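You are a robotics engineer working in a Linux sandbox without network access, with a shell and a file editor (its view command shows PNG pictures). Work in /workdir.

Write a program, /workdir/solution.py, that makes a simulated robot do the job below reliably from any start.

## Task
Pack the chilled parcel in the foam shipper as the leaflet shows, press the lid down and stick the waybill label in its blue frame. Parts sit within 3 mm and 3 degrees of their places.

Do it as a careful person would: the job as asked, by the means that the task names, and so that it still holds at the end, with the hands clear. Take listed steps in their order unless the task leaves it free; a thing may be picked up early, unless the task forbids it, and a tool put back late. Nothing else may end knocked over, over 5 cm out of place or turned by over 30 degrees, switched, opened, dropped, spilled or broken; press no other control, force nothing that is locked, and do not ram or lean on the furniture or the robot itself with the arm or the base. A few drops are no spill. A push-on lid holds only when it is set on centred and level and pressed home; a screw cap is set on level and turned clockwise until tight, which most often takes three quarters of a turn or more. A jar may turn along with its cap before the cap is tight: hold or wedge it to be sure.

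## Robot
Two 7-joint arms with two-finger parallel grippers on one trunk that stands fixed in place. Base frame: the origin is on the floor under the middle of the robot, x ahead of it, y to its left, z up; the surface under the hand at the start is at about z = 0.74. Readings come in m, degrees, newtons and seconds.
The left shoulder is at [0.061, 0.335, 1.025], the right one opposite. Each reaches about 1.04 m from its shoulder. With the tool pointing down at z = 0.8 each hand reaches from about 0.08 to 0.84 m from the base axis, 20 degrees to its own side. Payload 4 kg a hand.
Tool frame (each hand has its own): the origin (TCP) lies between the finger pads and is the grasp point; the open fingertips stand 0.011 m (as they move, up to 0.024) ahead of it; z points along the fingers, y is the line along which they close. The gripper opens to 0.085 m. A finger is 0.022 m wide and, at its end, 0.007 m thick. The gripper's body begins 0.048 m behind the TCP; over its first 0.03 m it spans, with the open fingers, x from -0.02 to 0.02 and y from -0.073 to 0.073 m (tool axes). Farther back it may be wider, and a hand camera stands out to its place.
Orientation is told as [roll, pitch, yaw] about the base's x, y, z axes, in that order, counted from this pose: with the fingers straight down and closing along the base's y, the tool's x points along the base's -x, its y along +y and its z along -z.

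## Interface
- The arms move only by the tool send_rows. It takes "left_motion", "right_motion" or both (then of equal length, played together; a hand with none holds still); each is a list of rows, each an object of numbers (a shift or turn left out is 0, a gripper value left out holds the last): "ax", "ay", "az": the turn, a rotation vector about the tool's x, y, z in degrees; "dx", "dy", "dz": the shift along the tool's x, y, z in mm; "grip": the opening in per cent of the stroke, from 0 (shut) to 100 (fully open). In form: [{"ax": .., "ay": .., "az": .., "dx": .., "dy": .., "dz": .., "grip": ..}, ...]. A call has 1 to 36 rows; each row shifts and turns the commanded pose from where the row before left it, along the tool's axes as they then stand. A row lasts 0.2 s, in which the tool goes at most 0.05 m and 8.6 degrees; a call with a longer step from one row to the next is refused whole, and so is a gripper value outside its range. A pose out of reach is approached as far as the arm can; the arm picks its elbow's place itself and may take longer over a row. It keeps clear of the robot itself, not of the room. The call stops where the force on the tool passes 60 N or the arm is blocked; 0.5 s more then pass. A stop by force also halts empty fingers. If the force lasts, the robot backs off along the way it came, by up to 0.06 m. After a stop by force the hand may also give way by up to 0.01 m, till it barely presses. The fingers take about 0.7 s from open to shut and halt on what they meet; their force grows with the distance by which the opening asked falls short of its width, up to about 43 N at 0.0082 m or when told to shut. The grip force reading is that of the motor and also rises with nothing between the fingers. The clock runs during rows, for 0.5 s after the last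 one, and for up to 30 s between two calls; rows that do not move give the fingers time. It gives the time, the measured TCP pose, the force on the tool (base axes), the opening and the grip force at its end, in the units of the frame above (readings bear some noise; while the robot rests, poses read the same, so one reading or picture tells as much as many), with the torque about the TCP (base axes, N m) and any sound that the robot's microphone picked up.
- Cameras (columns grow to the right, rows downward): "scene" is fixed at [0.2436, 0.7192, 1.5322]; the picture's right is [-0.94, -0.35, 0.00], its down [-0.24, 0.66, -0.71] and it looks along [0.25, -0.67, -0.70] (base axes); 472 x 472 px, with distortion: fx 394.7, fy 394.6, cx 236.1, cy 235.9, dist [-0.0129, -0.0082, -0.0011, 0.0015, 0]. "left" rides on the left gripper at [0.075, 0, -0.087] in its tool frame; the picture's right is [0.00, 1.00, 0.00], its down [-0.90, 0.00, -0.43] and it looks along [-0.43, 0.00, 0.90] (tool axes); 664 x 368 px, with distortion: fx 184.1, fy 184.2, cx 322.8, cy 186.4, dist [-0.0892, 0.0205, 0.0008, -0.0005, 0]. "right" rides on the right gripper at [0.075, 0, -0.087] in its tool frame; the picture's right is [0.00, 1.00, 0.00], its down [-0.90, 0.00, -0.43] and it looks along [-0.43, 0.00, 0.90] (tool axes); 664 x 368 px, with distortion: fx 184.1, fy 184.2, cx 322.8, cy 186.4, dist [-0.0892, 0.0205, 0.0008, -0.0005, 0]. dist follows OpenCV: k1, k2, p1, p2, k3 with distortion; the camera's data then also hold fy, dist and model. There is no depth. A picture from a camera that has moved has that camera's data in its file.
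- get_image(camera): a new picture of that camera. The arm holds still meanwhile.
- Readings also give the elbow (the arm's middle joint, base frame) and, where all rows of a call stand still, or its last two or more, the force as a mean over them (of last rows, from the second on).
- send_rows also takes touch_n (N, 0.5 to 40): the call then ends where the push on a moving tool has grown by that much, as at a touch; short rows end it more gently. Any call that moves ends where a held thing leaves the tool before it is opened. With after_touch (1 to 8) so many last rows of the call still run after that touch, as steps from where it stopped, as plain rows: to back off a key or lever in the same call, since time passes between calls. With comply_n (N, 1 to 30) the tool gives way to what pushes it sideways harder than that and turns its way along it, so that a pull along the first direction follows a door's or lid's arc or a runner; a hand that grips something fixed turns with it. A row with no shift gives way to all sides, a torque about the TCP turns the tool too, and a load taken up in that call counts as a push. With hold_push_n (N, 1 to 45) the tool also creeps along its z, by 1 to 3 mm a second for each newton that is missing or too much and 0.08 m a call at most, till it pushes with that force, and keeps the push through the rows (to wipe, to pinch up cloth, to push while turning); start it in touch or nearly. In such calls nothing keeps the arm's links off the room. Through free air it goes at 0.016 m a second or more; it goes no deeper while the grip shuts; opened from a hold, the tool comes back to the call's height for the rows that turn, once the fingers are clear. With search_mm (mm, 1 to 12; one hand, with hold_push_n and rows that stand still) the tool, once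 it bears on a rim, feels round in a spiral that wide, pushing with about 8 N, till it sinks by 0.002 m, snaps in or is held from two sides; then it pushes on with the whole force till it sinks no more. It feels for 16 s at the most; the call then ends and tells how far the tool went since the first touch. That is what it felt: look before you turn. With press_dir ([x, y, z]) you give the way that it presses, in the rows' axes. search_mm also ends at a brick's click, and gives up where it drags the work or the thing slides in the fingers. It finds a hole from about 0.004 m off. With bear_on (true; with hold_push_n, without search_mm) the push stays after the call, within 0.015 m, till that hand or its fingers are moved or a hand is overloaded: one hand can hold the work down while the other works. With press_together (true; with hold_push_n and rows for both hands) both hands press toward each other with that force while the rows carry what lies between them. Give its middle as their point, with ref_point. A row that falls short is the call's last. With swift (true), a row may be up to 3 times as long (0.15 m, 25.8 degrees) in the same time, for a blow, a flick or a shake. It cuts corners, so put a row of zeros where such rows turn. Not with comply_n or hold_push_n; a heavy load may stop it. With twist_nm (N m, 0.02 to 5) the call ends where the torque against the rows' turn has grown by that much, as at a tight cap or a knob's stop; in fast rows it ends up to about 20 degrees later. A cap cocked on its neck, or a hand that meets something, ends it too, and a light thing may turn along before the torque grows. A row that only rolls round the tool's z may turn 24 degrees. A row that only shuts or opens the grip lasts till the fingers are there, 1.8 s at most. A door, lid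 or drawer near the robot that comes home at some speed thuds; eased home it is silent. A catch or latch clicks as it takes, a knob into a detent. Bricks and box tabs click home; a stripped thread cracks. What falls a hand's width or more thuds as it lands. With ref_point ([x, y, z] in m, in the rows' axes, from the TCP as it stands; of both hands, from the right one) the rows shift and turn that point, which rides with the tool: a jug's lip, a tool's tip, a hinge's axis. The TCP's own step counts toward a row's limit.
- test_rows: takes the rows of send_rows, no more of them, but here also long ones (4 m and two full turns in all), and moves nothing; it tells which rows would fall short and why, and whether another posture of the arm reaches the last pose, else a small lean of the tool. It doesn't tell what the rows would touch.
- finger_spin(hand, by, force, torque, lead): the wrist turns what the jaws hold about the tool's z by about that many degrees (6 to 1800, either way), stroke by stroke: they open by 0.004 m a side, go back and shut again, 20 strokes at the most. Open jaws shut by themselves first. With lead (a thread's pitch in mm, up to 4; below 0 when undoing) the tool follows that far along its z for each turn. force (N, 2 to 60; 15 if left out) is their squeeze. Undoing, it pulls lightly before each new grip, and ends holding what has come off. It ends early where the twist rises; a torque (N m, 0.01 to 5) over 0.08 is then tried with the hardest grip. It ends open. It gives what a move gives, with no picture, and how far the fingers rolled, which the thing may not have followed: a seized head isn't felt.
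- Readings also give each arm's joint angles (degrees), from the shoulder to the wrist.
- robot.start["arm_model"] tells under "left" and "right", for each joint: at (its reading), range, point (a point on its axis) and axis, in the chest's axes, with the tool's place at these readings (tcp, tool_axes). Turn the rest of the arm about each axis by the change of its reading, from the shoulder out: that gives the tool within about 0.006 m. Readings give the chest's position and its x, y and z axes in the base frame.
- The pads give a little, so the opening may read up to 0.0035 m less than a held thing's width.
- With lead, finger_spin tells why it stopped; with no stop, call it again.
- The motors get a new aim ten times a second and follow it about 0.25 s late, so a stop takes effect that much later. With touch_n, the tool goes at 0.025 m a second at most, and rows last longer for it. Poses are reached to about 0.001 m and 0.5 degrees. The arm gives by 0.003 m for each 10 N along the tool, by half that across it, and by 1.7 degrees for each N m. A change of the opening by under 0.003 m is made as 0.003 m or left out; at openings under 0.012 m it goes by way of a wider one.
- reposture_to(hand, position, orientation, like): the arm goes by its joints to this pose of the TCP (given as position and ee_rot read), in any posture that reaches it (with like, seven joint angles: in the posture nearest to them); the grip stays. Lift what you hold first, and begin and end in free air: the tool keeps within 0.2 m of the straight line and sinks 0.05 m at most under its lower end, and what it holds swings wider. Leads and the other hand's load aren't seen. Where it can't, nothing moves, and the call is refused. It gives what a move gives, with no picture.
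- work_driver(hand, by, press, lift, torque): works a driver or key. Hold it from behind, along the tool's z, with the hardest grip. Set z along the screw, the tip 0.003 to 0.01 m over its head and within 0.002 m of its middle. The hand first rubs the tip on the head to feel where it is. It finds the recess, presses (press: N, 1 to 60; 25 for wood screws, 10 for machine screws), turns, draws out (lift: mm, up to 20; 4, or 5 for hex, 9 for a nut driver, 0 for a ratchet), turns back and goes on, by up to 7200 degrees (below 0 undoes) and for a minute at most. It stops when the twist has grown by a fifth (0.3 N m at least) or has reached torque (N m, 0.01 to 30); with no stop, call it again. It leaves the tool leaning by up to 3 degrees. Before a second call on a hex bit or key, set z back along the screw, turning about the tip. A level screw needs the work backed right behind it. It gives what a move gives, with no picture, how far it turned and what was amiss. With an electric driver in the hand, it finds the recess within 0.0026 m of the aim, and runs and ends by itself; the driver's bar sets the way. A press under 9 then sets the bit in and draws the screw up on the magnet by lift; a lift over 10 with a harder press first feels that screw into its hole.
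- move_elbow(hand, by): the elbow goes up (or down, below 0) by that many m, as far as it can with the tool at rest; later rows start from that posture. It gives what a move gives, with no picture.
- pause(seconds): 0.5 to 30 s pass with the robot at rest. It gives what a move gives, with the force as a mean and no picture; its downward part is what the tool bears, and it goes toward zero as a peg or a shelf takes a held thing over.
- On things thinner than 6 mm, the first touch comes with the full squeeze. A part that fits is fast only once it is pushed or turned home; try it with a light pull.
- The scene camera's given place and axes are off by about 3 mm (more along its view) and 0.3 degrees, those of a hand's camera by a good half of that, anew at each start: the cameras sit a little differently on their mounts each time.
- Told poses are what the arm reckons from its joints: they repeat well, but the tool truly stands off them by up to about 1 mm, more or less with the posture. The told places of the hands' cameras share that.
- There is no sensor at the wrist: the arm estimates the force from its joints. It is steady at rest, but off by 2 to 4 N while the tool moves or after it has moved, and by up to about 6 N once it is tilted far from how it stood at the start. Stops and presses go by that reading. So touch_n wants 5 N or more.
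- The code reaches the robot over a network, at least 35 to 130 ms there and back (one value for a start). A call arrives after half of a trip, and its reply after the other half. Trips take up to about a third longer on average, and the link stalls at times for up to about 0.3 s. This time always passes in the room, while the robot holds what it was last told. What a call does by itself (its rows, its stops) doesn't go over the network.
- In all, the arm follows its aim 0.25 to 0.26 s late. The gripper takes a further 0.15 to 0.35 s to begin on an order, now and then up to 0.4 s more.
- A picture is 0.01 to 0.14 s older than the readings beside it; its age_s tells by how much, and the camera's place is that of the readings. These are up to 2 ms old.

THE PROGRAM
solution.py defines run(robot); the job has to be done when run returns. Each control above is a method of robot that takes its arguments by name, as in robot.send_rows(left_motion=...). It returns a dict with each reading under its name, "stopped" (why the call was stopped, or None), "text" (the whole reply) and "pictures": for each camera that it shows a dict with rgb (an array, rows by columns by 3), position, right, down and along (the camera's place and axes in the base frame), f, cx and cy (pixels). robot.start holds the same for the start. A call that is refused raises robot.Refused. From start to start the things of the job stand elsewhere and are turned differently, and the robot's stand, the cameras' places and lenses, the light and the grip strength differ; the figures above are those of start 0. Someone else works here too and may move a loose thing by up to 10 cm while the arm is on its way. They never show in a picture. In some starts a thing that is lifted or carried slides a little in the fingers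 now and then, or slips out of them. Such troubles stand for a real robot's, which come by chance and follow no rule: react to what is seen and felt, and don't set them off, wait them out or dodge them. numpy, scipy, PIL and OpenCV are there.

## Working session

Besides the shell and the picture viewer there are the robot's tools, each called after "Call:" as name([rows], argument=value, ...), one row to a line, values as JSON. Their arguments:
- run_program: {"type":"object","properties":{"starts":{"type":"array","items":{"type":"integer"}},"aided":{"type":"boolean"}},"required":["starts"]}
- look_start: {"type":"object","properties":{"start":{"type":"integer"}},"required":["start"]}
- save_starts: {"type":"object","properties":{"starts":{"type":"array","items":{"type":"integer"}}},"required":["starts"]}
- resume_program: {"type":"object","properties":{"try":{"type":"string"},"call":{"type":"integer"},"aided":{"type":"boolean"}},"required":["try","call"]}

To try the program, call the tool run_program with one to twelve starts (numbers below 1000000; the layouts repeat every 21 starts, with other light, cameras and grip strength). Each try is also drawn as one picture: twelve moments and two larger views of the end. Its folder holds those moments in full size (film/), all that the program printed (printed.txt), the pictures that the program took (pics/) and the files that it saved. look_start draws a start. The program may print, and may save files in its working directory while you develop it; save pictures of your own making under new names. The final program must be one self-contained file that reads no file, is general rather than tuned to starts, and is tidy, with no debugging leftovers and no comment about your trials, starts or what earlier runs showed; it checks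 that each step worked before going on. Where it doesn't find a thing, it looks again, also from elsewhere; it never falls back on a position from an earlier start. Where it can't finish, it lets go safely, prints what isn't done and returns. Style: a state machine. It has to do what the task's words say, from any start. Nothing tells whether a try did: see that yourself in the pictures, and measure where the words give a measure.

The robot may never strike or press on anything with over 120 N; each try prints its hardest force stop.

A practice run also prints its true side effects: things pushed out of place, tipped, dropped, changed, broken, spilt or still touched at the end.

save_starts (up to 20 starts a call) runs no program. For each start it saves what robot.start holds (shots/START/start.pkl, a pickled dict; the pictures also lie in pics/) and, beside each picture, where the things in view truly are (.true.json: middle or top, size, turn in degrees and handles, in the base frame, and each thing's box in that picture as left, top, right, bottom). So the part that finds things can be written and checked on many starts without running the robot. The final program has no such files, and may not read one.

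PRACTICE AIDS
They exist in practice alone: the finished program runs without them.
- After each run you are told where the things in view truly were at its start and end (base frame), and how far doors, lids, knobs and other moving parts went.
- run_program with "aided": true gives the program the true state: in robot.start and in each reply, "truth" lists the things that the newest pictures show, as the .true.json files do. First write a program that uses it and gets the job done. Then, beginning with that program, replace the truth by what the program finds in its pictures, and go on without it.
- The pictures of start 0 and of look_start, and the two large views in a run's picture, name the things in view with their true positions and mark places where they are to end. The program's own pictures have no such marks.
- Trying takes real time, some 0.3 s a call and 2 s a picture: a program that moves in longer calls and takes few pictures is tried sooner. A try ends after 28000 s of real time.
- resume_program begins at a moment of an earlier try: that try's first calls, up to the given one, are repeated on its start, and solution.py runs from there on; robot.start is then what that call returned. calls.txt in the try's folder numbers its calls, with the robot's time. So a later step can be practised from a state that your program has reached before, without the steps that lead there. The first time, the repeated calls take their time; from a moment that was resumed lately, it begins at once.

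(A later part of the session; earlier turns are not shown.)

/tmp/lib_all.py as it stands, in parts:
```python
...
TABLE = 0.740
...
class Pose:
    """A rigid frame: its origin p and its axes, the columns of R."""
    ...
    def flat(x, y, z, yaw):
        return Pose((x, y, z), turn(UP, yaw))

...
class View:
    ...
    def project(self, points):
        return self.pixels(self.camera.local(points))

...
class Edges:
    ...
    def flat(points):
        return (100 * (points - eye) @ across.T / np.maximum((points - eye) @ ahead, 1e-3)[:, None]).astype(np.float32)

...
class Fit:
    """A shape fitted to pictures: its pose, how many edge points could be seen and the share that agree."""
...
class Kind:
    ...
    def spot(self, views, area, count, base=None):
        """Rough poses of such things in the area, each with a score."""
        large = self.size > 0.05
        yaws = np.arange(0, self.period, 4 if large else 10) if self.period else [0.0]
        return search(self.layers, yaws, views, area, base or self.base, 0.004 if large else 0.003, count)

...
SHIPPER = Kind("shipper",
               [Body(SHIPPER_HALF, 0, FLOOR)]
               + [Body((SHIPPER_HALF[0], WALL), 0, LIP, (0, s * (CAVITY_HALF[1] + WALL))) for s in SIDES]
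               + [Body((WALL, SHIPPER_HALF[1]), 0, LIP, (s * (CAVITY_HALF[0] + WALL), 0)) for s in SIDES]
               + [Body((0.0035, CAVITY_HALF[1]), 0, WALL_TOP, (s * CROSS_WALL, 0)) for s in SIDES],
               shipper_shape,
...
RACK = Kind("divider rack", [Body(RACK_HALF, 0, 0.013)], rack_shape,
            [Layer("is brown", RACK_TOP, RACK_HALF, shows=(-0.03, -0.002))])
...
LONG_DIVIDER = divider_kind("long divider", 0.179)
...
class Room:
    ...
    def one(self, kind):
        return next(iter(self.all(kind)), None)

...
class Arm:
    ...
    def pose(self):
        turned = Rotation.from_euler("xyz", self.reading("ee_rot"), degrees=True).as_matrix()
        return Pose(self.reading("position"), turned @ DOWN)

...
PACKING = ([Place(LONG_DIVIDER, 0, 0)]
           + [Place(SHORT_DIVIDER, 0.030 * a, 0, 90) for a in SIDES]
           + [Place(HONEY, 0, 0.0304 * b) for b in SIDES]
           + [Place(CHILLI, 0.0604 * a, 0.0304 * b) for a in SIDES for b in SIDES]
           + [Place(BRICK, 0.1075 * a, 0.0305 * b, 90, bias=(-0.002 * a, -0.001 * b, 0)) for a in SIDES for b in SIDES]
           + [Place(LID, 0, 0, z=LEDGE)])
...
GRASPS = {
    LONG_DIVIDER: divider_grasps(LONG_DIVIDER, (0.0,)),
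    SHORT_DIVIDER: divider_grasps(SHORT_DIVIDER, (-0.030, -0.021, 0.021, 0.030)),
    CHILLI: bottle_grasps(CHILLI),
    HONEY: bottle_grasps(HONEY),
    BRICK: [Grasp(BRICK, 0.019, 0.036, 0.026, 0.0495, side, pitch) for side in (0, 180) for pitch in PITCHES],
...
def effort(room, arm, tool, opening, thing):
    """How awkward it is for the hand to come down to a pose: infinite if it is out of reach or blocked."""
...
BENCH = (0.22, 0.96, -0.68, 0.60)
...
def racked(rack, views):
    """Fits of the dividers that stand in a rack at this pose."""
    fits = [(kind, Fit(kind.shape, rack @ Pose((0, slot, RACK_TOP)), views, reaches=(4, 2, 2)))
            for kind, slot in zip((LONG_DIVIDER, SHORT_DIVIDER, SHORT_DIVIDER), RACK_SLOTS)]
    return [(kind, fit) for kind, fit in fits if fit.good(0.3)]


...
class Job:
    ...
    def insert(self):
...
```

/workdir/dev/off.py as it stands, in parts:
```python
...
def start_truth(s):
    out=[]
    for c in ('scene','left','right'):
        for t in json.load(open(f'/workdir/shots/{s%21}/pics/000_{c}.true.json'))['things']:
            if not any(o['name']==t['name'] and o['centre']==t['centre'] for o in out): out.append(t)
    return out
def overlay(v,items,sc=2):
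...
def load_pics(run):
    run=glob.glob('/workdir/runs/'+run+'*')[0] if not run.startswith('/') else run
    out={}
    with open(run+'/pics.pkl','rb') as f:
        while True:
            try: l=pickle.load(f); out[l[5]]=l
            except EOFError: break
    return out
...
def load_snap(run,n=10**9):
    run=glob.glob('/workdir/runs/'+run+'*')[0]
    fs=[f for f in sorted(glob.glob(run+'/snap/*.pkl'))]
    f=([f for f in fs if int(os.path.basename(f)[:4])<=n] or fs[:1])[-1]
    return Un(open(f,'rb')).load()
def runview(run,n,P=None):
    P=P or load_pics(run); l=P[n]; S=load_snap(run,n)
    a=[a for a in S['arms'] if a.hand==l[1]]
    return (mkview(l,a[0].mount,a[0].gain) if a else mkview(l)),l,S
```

```bash
cd /workdir && cat dev/d_log.py dev/pull.py mk.sh lg.sh dev/off.py dev/ev2.py dev/show.py dev/crop.py dev/t5.py; ls dev runs | head -120
```

```text
# ================= development wrapper (not part of the final program) =================
import pickle, time, traceback, os, sys
_LOG = open('log.txt', 'w', buffering=1)
def dlog(*a): print(*a, file=_LOG)
NAMES = {SHIPPER: 'foam shipper', LID: 'foam lid', LABEL: 'waybill label', CHILLI: 'chilli sauce bottle', HONEY: 'honey bottle',
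         BRICK: 'ice brick', LONG_DIVIDER: 'long divider', SHORT_DIVIDER: 'short divider'}
def r1(v, k=1000): return np.round(np.array(v) * k, 1).tolist()
class Spy:
    def __init__(s, robot, n0=0):
        s._r, s.Refused, s.start, s.n, s.truth, s.pics, s.state, s.job = robot, robot.Refused, robot.start, n0, robot.start.get('truth'), [], '', None
        s.first = {}
    def __getattr__(s, name):
        f = getattr(s._r, name)
        def call(**kw):
            r = f(**kw); s.n += 1
            if name == 'get_image':
                s.truth = r.get('truth')
                s.pics.append((s.state, kw['camera'], r['pictures'][kw['camera']], {k: v for k, v in s.job.link.readings.items() if k not in ('pictures', 'truth', 'arm_model')}, s.truth, s.n))
                with open('pics.pkl', 'ab') as fh: pickle.dump(s.pics.pop(), fh)
                s.report(kw['camera'])
            elif name == 'test_rows':
                if 'fall short' in r['text']: dlog('  #%d test' % s.n, r['text'][:230])
            else:
                h = kw.get('hand') or ('left' if 'left_motion' in kw else 'right')
                if h + '_position' in r:
                    extra = [l for l in r['text'].split('\n') if l and not any(l.startswith(k) for k in ('clock', 'left_', 'right_', 'chest', 'left joints', 'right joints'))]
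                    dlog('  #%d t%.1f %s %s n%d' % (s.n, r['clock'], name[:5], h[0], len(kw.get(h + '_motion', []))), r[h + '_position'], 'F', r[h + '_contact_force'], 'w', r[h + '_gripper_width'], r[h + '_grasp_force'],
                         'q', np.round(r[h + '_joint angles']).astype(int).tolist(), ' '.join(extra)[:200])
            return r
        return call
    def true(s, thing, near):
        T = [t for t in s.truth or [] if t['name'] == NAMES.get(thing.kind)]
        return min(T, key=lambda t: np.linalg.norm(np.array(t['centre']) - near), default=None)
    def report(s, cam):
        job = s.job; plan = job.plan
        msg = '  #%d pic %s' % (s.n, cam)
        if s.truth and not plan and job.room.one(LID) and job.room.one(LID).place:
            T = {t['name']: t for t in s.truth}; a, b = T.get('waybill label'), T.get('foam lid')
            if a and b:
                fr = job.label_plan.frame(job.room).R if job.label_plan else np.eye(3)
                msg += ' | label-lid %s yaw %.1f tilt %s z %s lid tilt %s' % (r1((np.array(a['centre']) - b['centre']) @ fr), wrap(a['yaw'] + 90 - b['yaw'], 180), a['tilt'], a['foot_top_z'], b['tilt'])
        if s.truth and s.state in ('recover', 'seek'): tr(s, NAMES.get(plan.thing.kind) if plan else '')
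        if s.truth and plan:
            th = plan.thing; held = s.state in ('carry', 'insert', 'take', 'seek_shipper') 
            pose = plan.arm.pose @ plan.in_hand if held else th.pose
            mid = pose.at([0, 0, th.kind.height / 2]); t = s.true(th, mid)
            if t:
                frame = plan.arm.pose.R if held else job.room.one(SHIPPER).pose.R if th.place else np.eye(3)
                yaw = wrap(t['yaw'] + (90 if th.kind in (BRICK, LABEL) else 0) - pose.yaw, 180) if th.kind.period else 0
                msg += ' | true-believed %s %s yaw %.1f tilt %s' % ('tool' if held else 'box' if th.place else 'base', r1((np.array(t['centre']) - mid) @ frame), yaw, t['tilt'])
            sh = job.room.one(SHIPPER); t = s.true(sh, sh.pose.p)
            if t: msg += ' | shipper %s %.1f' % (r1((np.array(t['centre']) - sh.pose.p)[:2]), wrap(t['yaw'] - sh.pose.yaw, 180))
        dlog(msg)
_fit_init = Fit.__init__
def _fit(self, shape, guess, *a, **k):
    _fit_init(self, shape, guess, *a, **k)
    fr = sys._getframe(1)
    if fr.f_code.co_name == '<genexpr>': fr = sys._getframe(2)
    caller = fr.f_code.co_name
    if caller not in ('find', '<listcomp>', 'racked'):
        R = fr.f_locals['tool'].R if caller == 'check_hold' else np.eye(3)
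        if caller == 'check_hold': guess = fr.f_locals['held']
        dlog('     fit[%s] share %.2f n%d shift %s turn %.1f' % (caller, self.share, self.seen, r1((self.pose.p - guess.p) @ R), self.pose.angle_to(guess)))
Fit.__init__ = _fit
KIND_LIST = [SHIPPER, LID, LABEL, RACK, CHILLI, HONEY, BRICK, LONG_DIVIDER, SHORT_DIVIDER]
class Pk(pickle.Pickler):
    def persistent_id(s, o):
        if isinstance(o, Kind): return ('kind', o.name)
        if isinstance(o, Place) and o in PACKING: return ('place', PACKING.index(o))
        if o is LABEL_PLACE: return ('labelplace', 0)
        if isinstance(o, View): return ('none', 0)
        if isinstance(o, Link): return ('link', 0)
        if type(o).__name__ in ('Pose', 'Thing', 'Room', 'Arm', 'Kinematics', 'Plan', 'Grasp', 'Place') and False: return None
class Un(pickle.Unpickler):
    def persistent_load(s, p): return [k for k in KIND_LIST if k.name == p[1]][0] if p[0] == 'kind' else PACKING[p[1]] if p[0] == 'place' else LABEL_PLACE if p[0] == 'labelplace' else None if p[0] == 'none' else s.link
    def find_class(s, m, n): return globals()[n] if n in globals() and isinstance(globals()[n], type) else super().find_class(m, n)
def snapshot(job, state, n):
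    import types
    mod = sys.modules.setdefault(Pose.__module__, types.ModuleType(Pose.__module__))
    for k, v in globals().items():
        if isinstance(v, type) and v.__module__ == Pose.__module__: setattr(mod, k, v)
    os.makedirs('snap', exist_ok=True)
    with open('snap/%04d_%s.pkl' % (n, state), 'wb') as f:
        Pk(f).dump({k: v for k, v in job.__dict__.items() if not callable(v)})
RESUME = None; STOP_AT = None; HOOK = None
def run(robot):
    spy = Spy(robot)
    if RESUME:
        spy.n = int(os.path.basename(RESUME[0]).split('_')[0])
        job = Job.__new__(Job); link = Link(spy); u = Un(open(RESUME[0], 'rb')); u.link = link
        job.__dict__.update(dict(views={}, label_plan=None, print=None, lid_pressed=False, label_pressed=False, surveys=1)); job.__dict__.update(u.load()); job.link = link
        for a in job.arms: a.calibrated = True
    else:
        job = Job(spy)
    spy.job = job
    def traced(name):
        f = getattr(Job, name)
        def state():
            spy.state = name; t0 = time.process_time()
            p = job.plan
            dlog('== %s #%d t%.1f %s' % (name, spy.n, job.link.readings.get('clock', 0), ('%s %s pitch %d lean %d depth %d cost %.0f' % (p.thing.kind.name, p.arm.hand, np.degrees(np.arcsin(p.grasp.tool.R[2, 0])), p.grasp.tipped.tilt, p.grasp.depth * 1000, p.cost)) if p and name == 'approach' else ''))
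            if name in SNAP_STATES: snapshot(job, name, spy.n)
            if STOP_AT and STOP_AT(job, name): return None
            try:
                return f(job)
            except Setback as e:
                dlog('!! setback', e); raise
        state.__name__ = name
        return state
    for name in STATE_NAMES:
        if hasattr(Job, name): setattr(job, name, traced(name))
    try:
        if HOOK: HOOK(job, spy)
        else: job.run(getattr(job, RESUME[1])) if RESUME else job.run()
    except Exception:
        dlog(traceback.format_exc()); print(traceback.format_exc()[-600:])
    dlog('== end t%.1f' % job.link.readings.get('clock', 0))
STATE_NAMES = 'survey take_stock seek choose approach take carry insert set_lid let_go inspect inspect_lid press_lid recover seek_shipper sight_label pinch_label lay_label release_label press_label finish give_up'.split()
SNAP_STATES = 'choose recover seek pinch_label lay_label'.split()
def tr(spy, *names):
    for t in spy.truth or []:
        if t['name'] in names: dlog('     truth', t['name'], t['centre'], 'yaw', t['yaw'], 'tilt', t['tilt'], t['foot_top_z'], t['size'])
def snap_path(run, n):
    import glob
    return glob.glob('/workdir/runs/%s/snap/%04d_*.pkl' % (run, n))[0]
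def relink(job, spy):
    job.link = Link(spy)
    for a in job.arms: a.link = job.link
def HOOK(job,spy):
    job.run()
    if not job.label_pressed: return
    spy.state='pulltest'; dlog('== pulltest')
    room=job.room; lid=room.one(LID); arm=job.arms[0]
    gs=[(effort(room,arm,lid.pose@g.tool,0.085,lid)+g.cost+arm.aim.angle_to(lid.pose@g.tool)/90,lid.pose@g.tool) for g in GRASPS[LID]]
    g=min(gs,key=lambda x:x[0])[1]
    arm.travel(g.raised(0.04),room,opening=FULL_OPENING); arm.line(g,0.01); arm.grip(0); arm.follow([arm.aim]); arm.line(g.raised(0.028),0.005); arm.follow([arm.aim]*2)
    spy.get_image(camera='scene'); tr(spy,'foam lid','foam shipper'); arm.look(); tr(spy,'foam lid','foam shipper')
    arm.line(g,0.005); arm.grip(FULL_OPENING); arm.line(g.raised(0.06))
#!/bin/bash
# development build: mk.sh [extra files]
cd /workdir; cat src/p*.py dev/d_log.py "$@" > solution.py; python3 -m py_compile solution.py
#!/bin/bash
# lg.sh run [from [to]] : compact log
f=$(ls -d /workdir/runs/$1*|head -1)/log.txt
sed 's/ q \[[^]]*\]//; s/ \[0.273, 0.156, 0.0[0-9]*\]//; s/; the commanded pose.*//' $f | cut -c1-${W:-170} | sed -n "${2:-1},${3:-\$}p"
import glob,pickle,time,sys,os,json
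_src=''.join(open(f).read() for f in sorted(glob.glob('/workdir/src/p*.py')))
open('/tmp/lib_all.py','w').write(_src)
sys.path.insert(0,'/tmp')
from lib_all import *
np.set_printoptions(precision=4,suppress=True,linewidth=160)
DOWN=np.diag([-1.0,1.0,-1.0])
def tool(rd,h): return Pose(rd[h+'_position'],Rotation.from_euler('xyz',rd[h+'_ee_rot'],degrees=True).as_matrix()@DOWN)
def mkview(l,mount=None,gain=1.0):
    v=View(l[2],mount,gain)
    if l[1]!='scene': v.hide_fingers(tool(l[3],l[1]),l[3][l[1]+'_gripper_width'])
    return v
def gain_of(ls):
    c=np.vstack([mkview(l).table_colours() for l in ls])
    return TABLE_COLOUR/np.median(c,0)
def tpose(t):
    yaw=t['yaw']+(90 if t['name'] in('ice brick','waybill label') else 0)
    return Pose.flat(t['centre'][0],t['centre'][1],t['foot_top_z'][0],yaw)
def start_truth(s):
    out=[]
    for c in ('scene','left','right'):
        for t in json.load(open(f'/workdir/shots/{s%21}/pics/000_{c}.true.json'))['things']:
            if not any(o['name']==t['name'] and o['centre']==t['centre'] for o in out): out.append(t)
    return out
def overlay(v,items,sc=2):
    im=cv2.resize(np.clip(v.rgb,0,255).astype(np.uint8)[...,::-1].copy(),None,fx=sc,fy=sc,interpolation=cv2.INTER_CUBIC)
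    m=cv2.resize(v.clear,None,fx=sc,fy=sc,interpolation=cv2.INTER_NEAREST)<0.5
    im[m]=(im[m]*0.7+np.array([0,60,0])).astype(np.uint8)
    for shape,pose in items:
        for e in shape(pose.local(v.camera.p)):
            if len(e.points):
                for u in v.project(pose.at(e.points)):
                    cv2.circle(im,(int((u[0]+.5)*sc),int((u[1]+.5)*sc)),1,(255,0,255),-1)
    return im
KINDS={'foam shipper':SHIPPER,'foam lid':LID,'waybill label':LABEL,'chilli sauce bottle':CHILLI,'honey bottle':HONEY,'ice brick':BRICK}
def load_pics(run):
    run=glob.glob('/workdir/runs/'+run+'*')[0] if not run.startswith('/') else run
    out={}
    with open(run+'/pics.pkl','rb') as f:
        while True:
            try: l=pickle.load(f); out[l[5]]=l
            except EOFError: break
    return out
class Un(pickle.Unpickler):
    def persistent_load(s,p): return [k for k in (SHIPPER,LID,LABEL,RACK,CHILLI,HONEY,BRICK,LONG_DIVIDER,SHORT_DIVIDER) if k.name==p[1]][0] if p[0]=='kind' else PACKING[p[1]] if p[0]=='place' else LABEL_PLACE if p[0]=='labelplace' else None
    def find_class(s,m,n): return globals()[n] if n in globals() and isinstance(globals()[n],type) else super().find_class(m,n)
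def load_snap(run,n=10**9):
    run=glob.glob('/workdir/runs/'+run+'*')[0]
    fs=[f for f in sorted(glob.glob(run+'/snap/*.pkl'))]
    f=([f for f in fs if int(os.path.basename(f)[:4])<=n] or fs[:1])[-1]
    return Un(open(f,'rb')).load()
def runview(run,n,P=None):
    P=P or load_pics(run); l=P[n]; S=load_snap(run,n)
    a=[a for a in S['arms'] if a.hand==l[1]]
    return (mkview(l,a[0].mount,a[0].gain) if a else mkview(l)),l,S
from off import *
import re
NM={'long divider':LONG_DIVIDER,'short divider':SHORT_DIVIDER,'chilli sauce bottle':CHILLI,'honey bottle':HONEY,'ice brick':BRICK}
for d in sum([sorted(glob.glob('/workdir/runs/%s*'%r),key=lambda d:int(d.split('start')[1])) for r in sys.argv[1:]],[]):
    if not os.path.exists(d+'/pics.pkl'): print(d,'no pics'); continue
    P=load_pics(d); log=open(d+'/log.txt').read(); dev={}; lab=lid=None
    for n,l in P.items():
        T=l[4] or []; N={t['name']:t for t in T}; sh=N.get('foam shipper')
        if l[0]=='pulltest': break
        if 'waybill label' in N and 'foam lid' in N:
            a,b=N['waybill label'],N['foam lid']; lab=(np.round(tpose(b).local(a['centre'])[:2]*1000,1).tolist(),wrap(a['yaw']+90-b['yaw'],180))
        if not sh: continue
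        if 'foam lid' in N: lid=(np.round((tpose(sh).local(N['foam lid']['centre'])-[0,0,0.091])*1000,1).tolist(),N['foam lid']['tilt'])
        if 'S' not in dev: dev['S']=sh['yaw']
        F=tpose(sh)
        if abs(wrap(F.yaw-dev['S']))>90: F=F@Pose.flat(0,0,0,180)
        for t in T:
            k=NM.get(t['name'])
            if not k: continue
            q=F.local(t['centre'])
            for i,p in enumerate(PACKING):
                e=q-p.pose.at([0,0,k.height/2])
                if p.kind is k and np.hypot(*e[:2])<0.02 and abs(e[2])<0.02:
                    dev[i]=(np.linalg.norm(e)*1000,np.round(e*1000,1).tolist(),abs(wrap(tpose(t).yaw-F.yaw-p.pose.yaw,180)) if k.period else 0,t['tilt'],t['name'])
    dev.pop('S',None); w=max(dev.values(),default=None)
    pull=re.findall(r'truth foam shipper .*? tilt (\S+) (\[.*?\])',log.split('== pulltest')[1]) if '== pulltest' in log else None
    print(os.path.basename(d),'t',re.findall(r'== end t(\S+)',log),'parts',len(dev),'worst %.1f %s %s'%(w[0],w[1],w[4][:5]) if w else '','ang',max((max(v[2],v[3]) for v in dev.values()),default=0),'lid',lid,'label',lab,'pull',pull and pull[-1],'repos',log.count(' repos '))
    for m in re.findall(r'!! setback (.*)',log): print('      !',m[:100])
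    if 'Traceback' in log: print(log[log.index('Traceback'):][-400:])
# show.py out cols scale run:n,n,n [run:n ...]  (overlay of true poses if OV=1)
from off import *
ims=[]; sc=float(sys.argv[3])
for a in sys.argv[4:]:
    run,ns=a.split(':'); P=load_pics(run)
    for n in map(int,ns.split(',')):
        v,l,S=runview(run,n,P)
        if not os.environ.get('MASK'): v.clear[:]=1
        im=overlay(v,[],1); im=cv2.resize(im,None,fx=sc,fy=sc,interpolation=cv2.INTER_CUBIC)
        cv2.putText(im,'%s #%d %s %s'%(run,n,l[0],l[1]),(3,12),0,0.45,(0,255,255)); ims.append(im)
c=int(sys.argv[2]); H=max(i.shape[0] for i in ims);W=max(i.shape[1] for i in ims)
ims=[cv2.copyMakeBorder(i,0,H-i.shape[0],0,W-i.shape[1],0) for i in ims]
while len(ims)%c: ims.append(np.zeros_like(ims[0]))
cv2.imwrite('/workdir/v/'+sys.argv[1]+'.png',np.vstack([np.hstack(ims[i:i+c]) for i in range(0,len(ims),c)]))
# crop.py out cols scale run:n:x0,y0,x1,y1[:rot] ...
from off import *
ims=[]; sc=float(sys.argv[3]); C={}
for a in sys.argv[4:]:
    p=a.split(':'); P=C.setdefault(p[0],None) or load_pics(p[0]); C[p[0]]=P; l=P[int(p[1])]
    x0,y0,x1,y1=map(int,p[2].split(','))
    im=np.asarray(l[2]['rgb'])[y0:y1,x0:x1,::-1].astype(np.float32)
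    im=(255*(im/255)**float(os.environ.get('G',0.7))).astype(np.uint8)
    im=cv2.resize(im,None,fx=sc,fy=sc,interpolation=cv2.INTER_CUBIC)
    if len(p)>3: im=np.ascontiguousarray(np.rot90(im,int(p[3])))
    cv2.putText(im,'%s #%s'%(p[0],p[1]),(3,12),0,0.45,(0,255,255)); ims.append(im)
c=int(sys.argv[2]); H=max(i.shape[0] for i in ims);W=max(i.shape[1] for i in ims)
ims=[cv2.copyMakeBorder(i,0,H-i.shape[0],0,W-i.shape[1],0) for i in ims]
while len(ims)%c: ims.append(np.zeros_like(ims[0]))
cv2.imwrite('/workdir/v/'+sys.argv[1]+'.png',np.vstack([np.hstack(ims[i:i+c]) for i in range(0,len(ims),c)]))
from off import *
class FakeRobot:
    Refused=Exception
    def __init__(s,n): s.start=pickle.load(open(f'/workdir/shots/{n}/start.pkl','rb'))
def true_room(s):
    room=Room(); tr=start_truth(s)
    for t in tr:
        k=dict(KINDS,**{'long divider':LONG_DIVIDER,'short divider':SHORT_DIVIDER}).get(t['name'])
        if k:
            p=tpose(t)
            if k is LABEL:
                if p.R[0,0]<0: p=p@Pose.flat(0,0,0,180)
                room.dispenser=p
            if not k.period: p=Pose(p.p)
            room.things.append(Thing(k,p))
        if k is LONG_DIVIDER: room.things.append(Thing(RACK,Pose.flat(p.p[0]-0.026,p.p[1],TABLE,90)))
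    return room
if __name__=='__main__':
  for s in range(20):
    link=Link(FakeRobot(s)); arms=[Arm(link,h) for h in HANDS]; room=true_room(s); sh=room.one(SHIPPER); o=[]; t0=time.time()
    for place in PACKING:
        cands=sorted([t for t in room.all(place.kind) if not t.place],key=lambda t:np.linalg.norm(t.pose.p-sh.pose.p))
        if not cands: o.append('?'); continue
        for t in cands:
            plan=best_plan(room,arms,t,GRASPS[t.kind],sh.pose@place.pose,place)
            if plan: break
        if plan:
            g=plan.grasp; pitch=np.degrees(np.arcsin(g.tool.R[2,0]))
            o.append('%s%s%d%s:%.0f'%(place.kind.name[0],plan.arm.hand[0].upper(),round(pitch),'/%d'%round(g.tipped.tilt) if g.tipped.tilt>1 else '',plan.cost))
            arms.sort(key=lambda a:a is not plan.arm)
        else: t=cands[0]; o.append(place.kind.name[0]+'XXX')
        t.pose=sh.pose@place.pose; t.place=place
    print(s,'%.1fs'%(time.time()-t0),' '.join(o))
dev:
crop.py
d_arm.py
d_log.py
d_model.py
e1.py
e2.py
e3.py
e4.py
e5.py
ev2.py
lidscale.py
meas1.py
off.py
pull.py
r1.py
show.py
stat1.py
t1.py
t2.py
t3.py
t4.py
t5.py
t6.py
t7.py
t8.py
t9.py
x1.py
x10.py
x11.py
x2.py
x3.py
x4.py
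x5.py
x6.py
x7.py
x8.py
x9.py
xlib.py
xlib2.py

runs:
002_start2
003_start2
004_start2
005_start3
006_start19
007_start0
007_start1
007_start12
007_start13
007_start14
007_start5
007_start6
007_start8
008_start0
008_start3
009_start0
009_start12
009_start19
009_start3
009_start5
009_start8
010_start3
011_start3
012_start3
013_start3
014_start3
015_start3
016_start3
017_start3
018_start3
019_start3
020_start3
021_start3
022_start3
023_start3
024_start3
025_start21
025_start22
025_start27
025_start29
025_start30
025_start31
025_start32
025_start33
025_start35
025_start37
025_start39
025_start40
```

```bash
cd /workdir && ls runs/025_start29 runs/025_start29/film; ./lg.sh 025_start29 | head -90
```

```text
runs/025_start29:
calls.txt
film
film.png
log.txt
pics
pics.pkl
printed.txt
snap
solution.py

runs/025_start29/film:
00_0s.png
01_13s.png
02_25s.png
03_44s.png
04_58s.png
05_69s.png
06_81s.png
07_92s.png
08_104s.png
09_125s.png
10_142s.png
11_157s.png
== survey #0 t0.0 
  #2 t5.4 send_ l n24 [0.4196, 0.4507, 1.0211] F [0.0, -1.2, 1.3] w 0.0853 0.0 
  #4 t13.0 send_ r n35 [0.5603, -0.4203, 1.0292] F [-0.2, -0.6, 0.4] w 0.0853 0.0 
  #5 pic right
  #7 t15.1 send_ r n7 [0.5602, -0.1798, 1.0297] F [-0.2, 0.4, -1.6] w 0.0853 0.0 
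  #8 pic right
  #10 t18.3 send_ r n13 [0.5794, -0.0404, 1.0285] F [-0.3, -0.7, -0.1] w 0.0853 0.1 
  #11 pic right
  #13 t22.1 send_ r n9 [0.3857, -0.1524, 0.9198] F [-0.7, 0.0, -2.0] w 0.0853 0.1 
  #14 pic right
  #16 t24.7 send_ r n10 [0.3736, -0.1782, 0.8999] F [-0.1, -0.6, -0.4] w 0.0853 0.1 
  #17 pic right
  #19 t28.0 send_ r n13 [0.4023, -0.1982, 0.8795] F [0.2, 0.0, -1.2] w 0.0853 0.2 
  #20 pic right
     fit[calibrate] share 1.00 n63 shift [0.0, -0.0, 0.0] turn 0.0
     fit[calibrate] share 0.99 n240 shift [0.0, 0.1, 0.0] turn 0.0
     fit[calibrate] share 1.00 n119 shift [0.0, -0.0, 0.0] turn 0.0
     fit[calibrate] share 1.00 n218 shift [0.0, 0.1, 0.0] turn 0.0
     fit[calibrate] share 0.98 n224 shift [0.0, -0.1, 0.0] turn 0.0
     fit[calibrate] share 1.00 n202 shift [-0.1, -0.0, 0.0] turn 0.0
  #22 t31.6 send_ r n14 [0.4197, -0.4508, 1.0198] F [0.2, -0.2, 0.4] w 0.0853 0.1 
  #24 t34.8 send_ l n13 [0.5605, 0.4199, 1.0306] F [-1.6, 0.6, 0.2] w 0.0853 0.1 
  #25 pic left
  #27 t37.0 send_ l n7 [0.5602, 0.1801, 1.0301] F [-0.7, 1.2, 0.6] w 0.0853 0.0 
  #28 pic left
  #30 t40.2 send_ l n13 [0.5804, 0.0404, 1.0297] F [0.1, 1.7, 1.1] w 0.0853 0.0 
  #31 pic left
  #33 t43.9 send_ l n9 [0.387, -0.1952, 0.92] F [-0.1, 0.5, 0.3] w 0.0853 0.0 
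  #34 pic left
  #36 t46.6 send_ l n10 [0.3745, -0.1687, 0.9002] F [-0.1, 0.5, 1.6] w 0.0853 0.1 
  #37 pic left
  #39 t49.8 send_ l n13 [0.4037, -0.1487, 0.8798] F [0.0, -0.5, 0.7] w 0.0853 0.1 
  #40 pic left
     fit[calibrate] share 0.00 n0 shift [0.0, 0.0, 0.0] turn 0.0
     fit[calibrate] share 0.00 n0 shift [0.0, 0.0, 0.0] turn 0.0
     fit[calibrate] share 1.00 n112 shift [0.0, 0.0, 0.0] turn 0.0
     fit[calibrate] share 1.00 n242 shift [-0.0, 0.0, 0.0] turn 0.0
     fit[calibrate] share 0.99 n230 shift [-0.0, -0.0, 0.0] turn 0.0
     fit[calibrate] share 1.00 n191 shift [0.0, -0.0, 0.0] turn 0.0
== take_stock #40 t49.8 
== choose #40 t49.8 
== survey #40 t49.8 
  #42 t58.0 send_ l n15 [0.4199, 0.4502, 1.0199] F [0.7, 0.0, 0.6] w 0.0853 0.1 
  #44 t61.2 send_ r n13 [0.4702, -0.4904, 1.0286] F [-0.6, 0.3, -0.7] w 0.0853 0.1 
  #45 pic right
  #47 t63.3 send_ r n7 [0.4701, -0.2493, 1.0292] F [0.3, 0.2, -1.4] w 0.0853 0.2 
  #48 pic right
  #50 t66.5 send_ r n13 [0.4901, -0.1099, 1.029] F [0.6, 0.7, -1.2] w 0.0853 0.1 
  #51 pic right
  #53 t69.2 send_ r n9 [0.42, -0.4504, 1.0198] F [0.6, 0.3, -0.4] w 0.0853 0.0 
  #55 t72.4 send_ l n13 [0.4705, 0.4897, 1.0299] F [-0.8, -0.2, 0.2] w 0.0853 0.0 
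  #56 pic left
  #58 t74.4 send_ l n7 [0.4704, 0.2495, 1.0297] F [0.5, 1.1, 0.5] w 0.0853 0.1 
  #59 pic left
  #61 t77.7 send_ l n13 [0.4907, 0.11, 1.0297] F [-0.7, 1.6, 0.4] w 0.0853 0.0 
  #62 pic left
== take_stock #62 t77.7 
== choose #62 t77.7 
== survey #62 t77.7 
  #64 t83.2 send_ l n9 [0.4206, 0.4503, 1.0201] F [-0.5, 0.9, 1.0] w 0.0853 0.1 
  #66 t86.4 send_ r n13 [0.6003, -0.3506, 1.0288] F [-0.3, -1.0, -0.4] w 0.0853 0.1 
  #67 pic right
  #69 t88.6 send_ r n7 [0.5997, -0.1098, 1.0288] F [0.2, 0.7, -1.4] w 0.0853 0.0 
  #70 pic right
  #72 t91.9 send_ r n13 [0.6107, 0.0245, 1.0283] F [0.6, 0.9, 0.1] w 0.0853 0.1 
  #73 pic right
  #75 t95.6 send_ r n13 [0.4201, -0.4501, 1.0197] F [1.4, -0.1, -0.8] w 0.0853 0.1 
  #77 t98.8 send_ l n13 [0.6008, 0.3497, 1.029] F [-0.8, 1.1, 0.6] w 0.0853 0.2 
  #78 pic left
  #80 t101.0 send_ l n7 [0.6006, 0.1092, 1.0293] F [-0.7, 1.0, 0.5] w 0.0853 0.3 
  #81 pic left
  #83 t104.2 send_ l n13 [0.6111, -0.0247, 1.029] F [-0.6, 1.8, 1.6] w 0.0853 0.0 
  #84 pic left
== take_stock #84 t104.2 
== choose #84 t104.2 
== survey #84 t104.2 
  #86 t110.5 send_ l n13 [0.4205, 0.4495, 1.0202] F [0.4, 0.3, 1.9] w 0.0853 0.0 
  #88 t113.7 send_ r n13 [0.5607, -0.4195, 1.0288] F [-0.5, -0.1, -0.7] w 0.0853 0.0 
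  #89 pic right
  #91 t115.8 send_ r n7 [0.5602, -0.1794, 1.0288] F [0.0, 0.7, 0.7] w 0.0853 0.0 
  #92 pic right
  #94 t119.0 send_ r n13 [0.5799, -0.0392, 1.0284] F [0.0, -0.2, -0.4] w 0.0853 0.0 
  #95 pic right
  #97 t122.0 send_ r n11 [0.4207, -0.4503, 1.0195] F [-0.1, -0.7, -0.9] w 0.0853 0.1 
  #99 t125.2 send_ l n13 [0.5605, 0.4192, 1.0296] F [-0.6, 1.4, 1.2] w 0.0853 0.1 
  #100 pic left
  #102 t127.5 send_ l n7 [0.5611, 0.179, 1.0294] F [0.4, 2.3, -0.2] w 0.0853 0.0 
  #103 pic left
  #105 t130.7 send_ l n13 [0.5808, 0.0393, 1.0294] F [-0.7, 1.1, 0.6] w 0.0853 0.0 
  #106 pic left
```

View /workdir/start0/pics/000_scene.png

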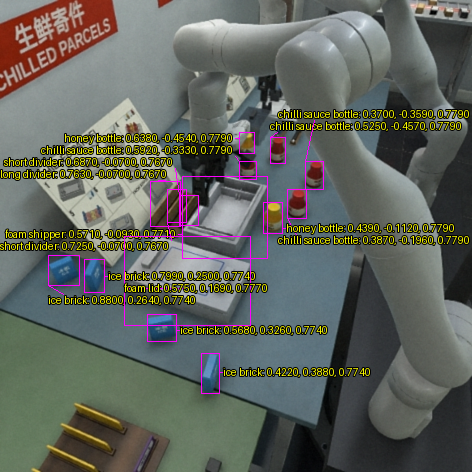

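```bash
cd /workdir/dev && cat > /tmp/a.py <<'E'
import sys; sys.path.insert(0,'/workdir/dev')
from off import *
import t5
S=load_snap('025_start29',40); room=S['room']; arms=S['arms']
for t in room.things: print(t.kind.name,t.pose.p,round(t.pose.yaw,1))
print()
for t in start_truth(29): print(t['name'],t['centre'],t['yaw'])
th=room.one(LONG_DIVIDER); sh=room.one(SHIPPER)
for arm in arms:
    pk=sorted([(effort(room,arm,th.pose@g.tipped@g.tool,g.opening,th),i) for i,g in enumerate(GRASPS[LONG_DIVIDER])])[:3]
    pt=sorted([(effort(room,arm,sh.pose@PACKING[0].pose@Pose.flat(0,0,0,s)@g.tool,g.release,th),i) for i,g in enumerate(GRASPS[LONG_DIVIDER]) for s in (0,180)])[:3]
    print(arm.hand,pk,pt)
E
python3 /tmp/a.py; python3 t5.py
```

```text
shipper [ 0.396  -0.1762  0.74  ] 24.4
divider rack [0.5517 0.4805 0.74  ] 179.9
lid [0.6085 0.0678 0.74  ] 175.9
ice brick [0.3103 0.149  0.74  ] 164.2
ice brick [0.5268 0.2779 0.74  ] 52.3
ice brick [0.5829 0.1967 0.74  ] 8.6
ice brick [0.7066 0.2584 0.74  ] 98.1

foam shipper [0.396, -0.175, 0.771] -155.0
long divider [0.763, -0.17, 0.767] -90.0
short divider [0.725, -0.17, 0.767] -90.0
short divider [0.687, -0.17, 0.767] -90.0
chilli sauce bottle [0.652, -0.31, 0.779] 106.0
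honey bottle [0.629, -0.234, 0.779] 3.0
chilli sauce bottle [0.623, -0.573, 0.779] 5.0
chilli sauce bottle [0.275, -0.512, 0.779] -51.0
honey bottle [0.479, -0.366, 0.779] 171.0
chilli sauce bottle [0.558, -0.474, 0.779] -10.0
ice brick [0.526, 0.278, 0.774] 143.0
ice brick [0.311, 0.149, 0.774] 74.0
ice brick [0.706, 0.259, 0.774] -171.0
ice brick [0.582, 0.198, 0.774] -81.0
foam lid [0.608, 0.068, 0.777] -4.0
waybill label [0.705, -0.433, 0.815] -122.0
0 0.8s lR12/6:10 sR0:4 sR0/3:3 hR0:0 hR0:0 cR0:0 cR0:1 cR0:0 cR0:1 iL30:15 iL0:10 iL10:13 iXXX lL0:0
1 0.7s lL12/6:9 sL0:2 sL12:4 hR0:2 hR0:0 cR0:0 cR0:1 cR0:0 cR12:2 iR0:11 iL0:11 iL0:10 iL30:13 lL0:0
2 0.7s lL12/6:9 sL0:2 sL12:4 hR12:3 hR0:0 cR0:0 cR0:1 cR0:0 cR0:1 iR0:11 iL0:11 iL30:12 iL10:12 lL0:0
3 0.6s lL12/6:9 sL0:2 sL12:4 hR0:2 hR0:0 cR0:0 cR0:1 cR0:0 cR0:1 iL0:11 iL10:11 iL0:10 iL30:12 lL0:0
4 0.6s lL12/6:9 sL0:2 sL12:4 hR0:2 hR0:0 cR0:0 cR0:1 cR0:0 cR12:2 iL0:11 iL0:10 iL0:10 iL0:10 lL0:0
5 0.6s lR12/6:11 sR0:2 sR12:4 hR0:0 hR0:0 cR0:0 cR0:1 cR0:0 cR0:1 iL0:11 iL0:10 iL0:10 iL10:11 lL0:0
6 0.7s lR12/9:14 sR0:5 sR0/9:6 hR0:0 hR24:3 cR0:0 cR0:1 cR0:0 cR0:1 iL0:11 iL10:10 iL30:20 iL40:24 lL0:1
7 0.5s lR12/3:8 sR0:2 sR0:2 hR0:0 hR0:0 cR0:0 cR0:1 cR0:0 cR0:1 iL0:11 iL30:16 iL10:15 iL20:16 lL0:0
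8 0.6s lR0/3:7 sR0:2 sR0:2 hR0:0 hR0:0 cR0:0 cR0:1 cR0:1 cR0:1 iR0:11 iL0:12 iL0:12 iL0:14 lL0:1
9 0.7s lR12/6:11 sR0:2 sR12:4 hR0:0 hR0:0 cR0:0 cR0:1 cR0:0 cR0:1 iL0:11 iL0:10 iL0:10 iL40:22 lL0:0
10 0.7s lR12/6:10 sR0:2 sR0/3:3 hR0:0 hR0:0 cR0:0 cR0:1 cR0:0 cR0:1 iR0:10 iL0:11 iL0:10 iXXX lL0:0
11 1.3s lR12/6:10 sR0:8 sR0/3:3 hR0:0 hR0:0 cR0:0 cR0:1 cR0:0 cR0:1 iL0:11 iL0:10 iL10:11 iL20:12 lL0:0
12 1.1s lL12/6:9 sR12:5 sR12/3:6 hR0:0 hR0:0 cR0:0 cR0:1 cR0:0 cR0:1 iL0:11 iL0:10 iL10:11 iL0:10 lL10:4
13 1.0s lR12/6:10 sR0:6 sR0/3:3 hR-15:3 hR0:0 cR0:0 cR0:1 cR0:0 cR0:1 iL20:14 iL10:11 iL10:10 iL30:14 lL0:0
14 0.6s lR12/9:14 sR0/3:3 sR0/9:6 hR0:0 hR0:0 cR0:0 cR0:1 cR0:0 cR24:3 iL0:11 iL0:10 iL10:12 iL10:13 lL0:0
15 1.5s lL12/6:9 sL12/3:9 sL12:4 hR0:2 hR0:0 cR0:0 cR12:2 cR0:0 cR0:1 iL0:12 iL0:10 iL0:10 iL10:11 lL0:0
16 0.9s lR12/3:8 sR0/3:6 sR0:2 hR0:0 hR0:0 cR0:0 cR0:1 cR0:0 cR0:1 iR0:10 iL0:11 iL-20:17 iL30:16 lL0:0
17 0.7s lL12/6:9 sL0:2 sL12:4 hR0:2 hR0:0 cR0:0 cR0:2 cR0:0 cR12:3 iR0:11 iL0:11 iL30:13 iL0:10 lL0:0
18 0.6s lR12/6:9 sR0:2 sR0/3:3 hR0:0 hR0:0 cR0:0 cR0:2 cR0:0 cR12:2 iL0:11 iL0:10 iL10:10 iL0:10 lL0:0
19 1.2s lR24/9:19 sR12:11 sR12/9:8 hR0:0 hR0:0 cR0:0 cR12:2 cR0:0 cR0:1 iL0:11 iL10:12 iL10:10 iL20:11 lL0:0Traceback (most recent call last):
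  File "/tmp/a.py", line 10, in <module>
    pk=sorted([(effort(room,arm,th.pose@g.tipped@g.tool,g.opening,th),i) for i,g in enumerate(GRASPS[LONG_DIVIDER])])[:3]
                                ^^^^^^^
AttributeError: 'NoneType' object has no attribute 'pose'
```

```bash
cd /workdir/dev && cat > /tmp/a.py <<'E'
import sys; sys.path.insert(0,'/workdir/dev')
from off import *
P=load_pics('025_start29'); S=load_snap('025_start29',40)
views=[runview('025_start29',n,P)[0] for n in P if n<=40]
for pose,sc in RACK.spot(views,BENCH,6):
    f=Fit(RACK.shape,pose,views,reaches=(8,4,2,2))
    p=f.pose if f.pose.R[0,1]<0 else f.pose@Pose.flat(0,0,0,180)
    print(pose.p,pose.yaw,round(sc,2),f.pose.p,round(f.pose.yaw,1),round(f.share,2),f.seen,[round(x.share,2) for _,x in racked(p,views)])
f=Fit(RACK.shape,Pose.flat(0.737,-0.17,TABLE,90),views,reaches=(8,4,2,2)); print(f.pose.p,f.share,f.seen)
E
python3 /tmp/a.py; python3 show.py a 2 1 025_start29:5,8,11,31
```

```text
[ 0.7333 -0.1707  0.74  ] 92.0 0.74 [ 0.734  -0.1682  0.74  ] 91.1 0.41 328 [0.61, 0.62, 0.65]
[0.5533 0.4773 0.74  ] 176.0 0.51 [0.5517 0.4805 0.74  ] 179.9 0.74 246 []
[0.4893 0.5173 0.74  ] 92.0 0.46 [0.4883 0.5217 0.74  ] 90.1 0.26 208 []
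[0.5333 0.5173 0.74  ] 88.0 0.44 [0.5355 0.5217 0.74  ] 90.2 0.37 274 []
[ 0.7733 -0.1307  0.74  ] 176.0 0.41 [ 0.7748 -0.1306  0.74  ] 176.5 0.26 305 []
[0.5733 0.4773 0.74  ] 0.0 0.41 [0.5752 0.4804 0.74  ] -0.0 0.53 208 []
[ 0.7343 -0.1682  0.74  ] 0.3944954128440367 327
```

View /workdir/v/a.png

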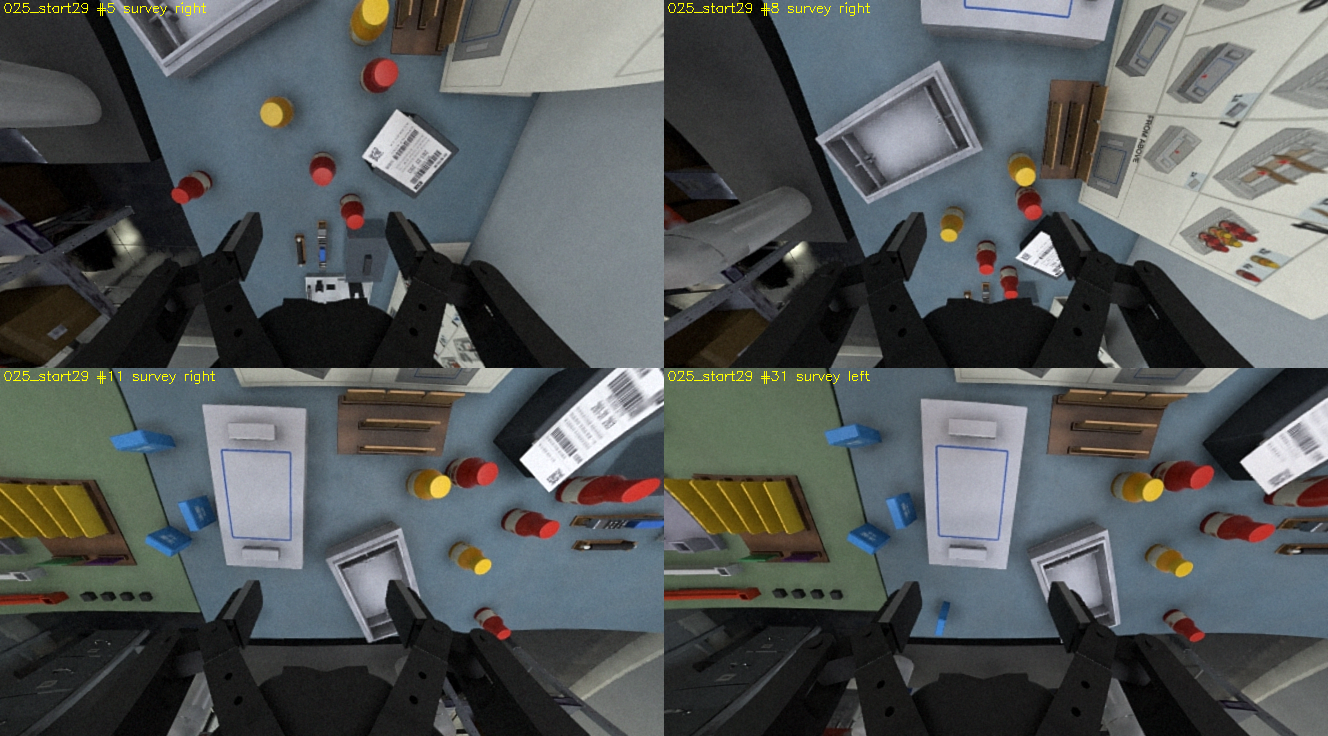

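```bash
cd /workdir/dev && cat > /tmp/a.py <<'E'
import sys; sys.path.insert(0,'/workdir/dev')
from off import *
for s in (21,22,27,29,30,31,32,33,35,37,39,40):
    run='025_start%d'%s
    P=load_pics(run); S=load_snap(run,10**9)
    ns=[n for n in P if P[n][0]=='survey'][:12]
    views=[runview(run,n,P)[0] for n in ns]
    tl=[t for t in start_truth(s) if t['name']=='long divider']
    o=[]
    for pose,sc in RACK.spot(views,BENCH,3):
        f=Fit(RACK.shape,pose,views,reaches=(8,4,2,2))
        p=f.pose if f.pose.R[0,1]<0 else f.pose@Pose.flat(0,0,0,180)
        o.append('%s %.0f sc%.2f sh%.2f %s'%(np.round(p.p[:2],4),p.yaw,sc,f.share,[round(x.share,2) for _,x in racked(p,views)]))
    print(s,tl[0]['centre'] if tl else None,o[0],'|',o[1][-22:])
    if s==29:
        p=Fit(RACK.shape,Pose.flat(0.737,-0.17,TABLE,90),views,reaches=(8,4,2,2)).pose
        ims=[]
        for k in (1,2,8):
            v=views[k]; u=v.project(p.p).astype(int); im=overlay(v,[(RACK.shape,p)],4)
            im=cv2.copyMakeBorder(im,400,400,400,400,0); ims.append(im[u[1]*4+400-250:u[1]*4+400+250,u[0]*4+400-280:u[0]*4+400+280])
        cv2.imwrite('/workdir/v/a.png',np.hstack(ims))
E
python3 /tmp/a.py
```

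```text
21 [0.763, -0.07, 0.767] [ 0.7359 -0.0699] 90 sc0.79 sh0.93 [0.81, 0.91, 0.95] | 0 sc0.49 sh0.84 [0.41]
22 [0.763, 0.03, 0.767] [0.7351 0.03  ] 89 sc0.78 sh0.66 [0.7, 0.76, 0.77] | ] 180 sc0.40 sh0.31 []
27 [0.813, -0.12, 0.767] [ 0.7868 -0.1197] 90 sc0.77 sh0.70 [0.59, 0.57, 0.6] | 90 sc0.52 sh0.26 [0.3]
29 [0.763, -0.17, 0.767] [ 0.734  -0.1682] 91 sc0.74 sh0.41 [0.61, 0.62, 0.65] | ] 180 sc0.51 sh0.74 []
30 [0.763, -0.02, 0.767] [ 0.7342 -0.0184] 91 sc0.79 sh0.53 [0.68, 0.76, 0.7] | ] 179 sc0.41 sh0.35 []
31 [0.763, -0.07, 0.767] [ 0.7368 -0.0693] 90 sc0.70 sh0.55 [0.63, 0.68, 0.73] | 79] 0 sc0.50 sh0.88 []
32 [0.763, -0.07, 0.767] [ 0.7361 -0.0694] 90 sc0.76 sh0.70 [0.71, 0.75, 0.88] | 76] 0 sc0.47 sh0.72 []
33 [0.763, 0.03, 0.767] [0.7354 0.0314] 90 sc0.73 sh0.70 [0.54, 0.69, 0.65] | 40 sh0.24 [0.47, 0.62]
35 [0.813, -0.12, 0.767] [ 0.7834 -0.1195] 90 sc0.75 sh0.60 [0.56, 0.6, 0.57] | 0 sc0.51 sh0.22 [0.31]
37 [0.763, -0.12, 0.767] [ 0.7363 -0.119 ] 90 sc0.77 sh0.71 [0.77, 0.9, 0.93] | ] 180 sc0.49 sh0.85 []
39 [0.763, -0.07, 0.767] [ 0.7353 -0.0691] 90 sc0.76 sh0.77 [0.6, 0.71, 0.71] | 44 sh0.31 [0.49, 0.65]
40 [0.813, -0.02, 0.767] [ 0.7858 -0.0202] 90 sc0.79 sh0.70 [0.82, 0.96, 0.97] | ] 180 sc0.39 sh0.46 []
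```

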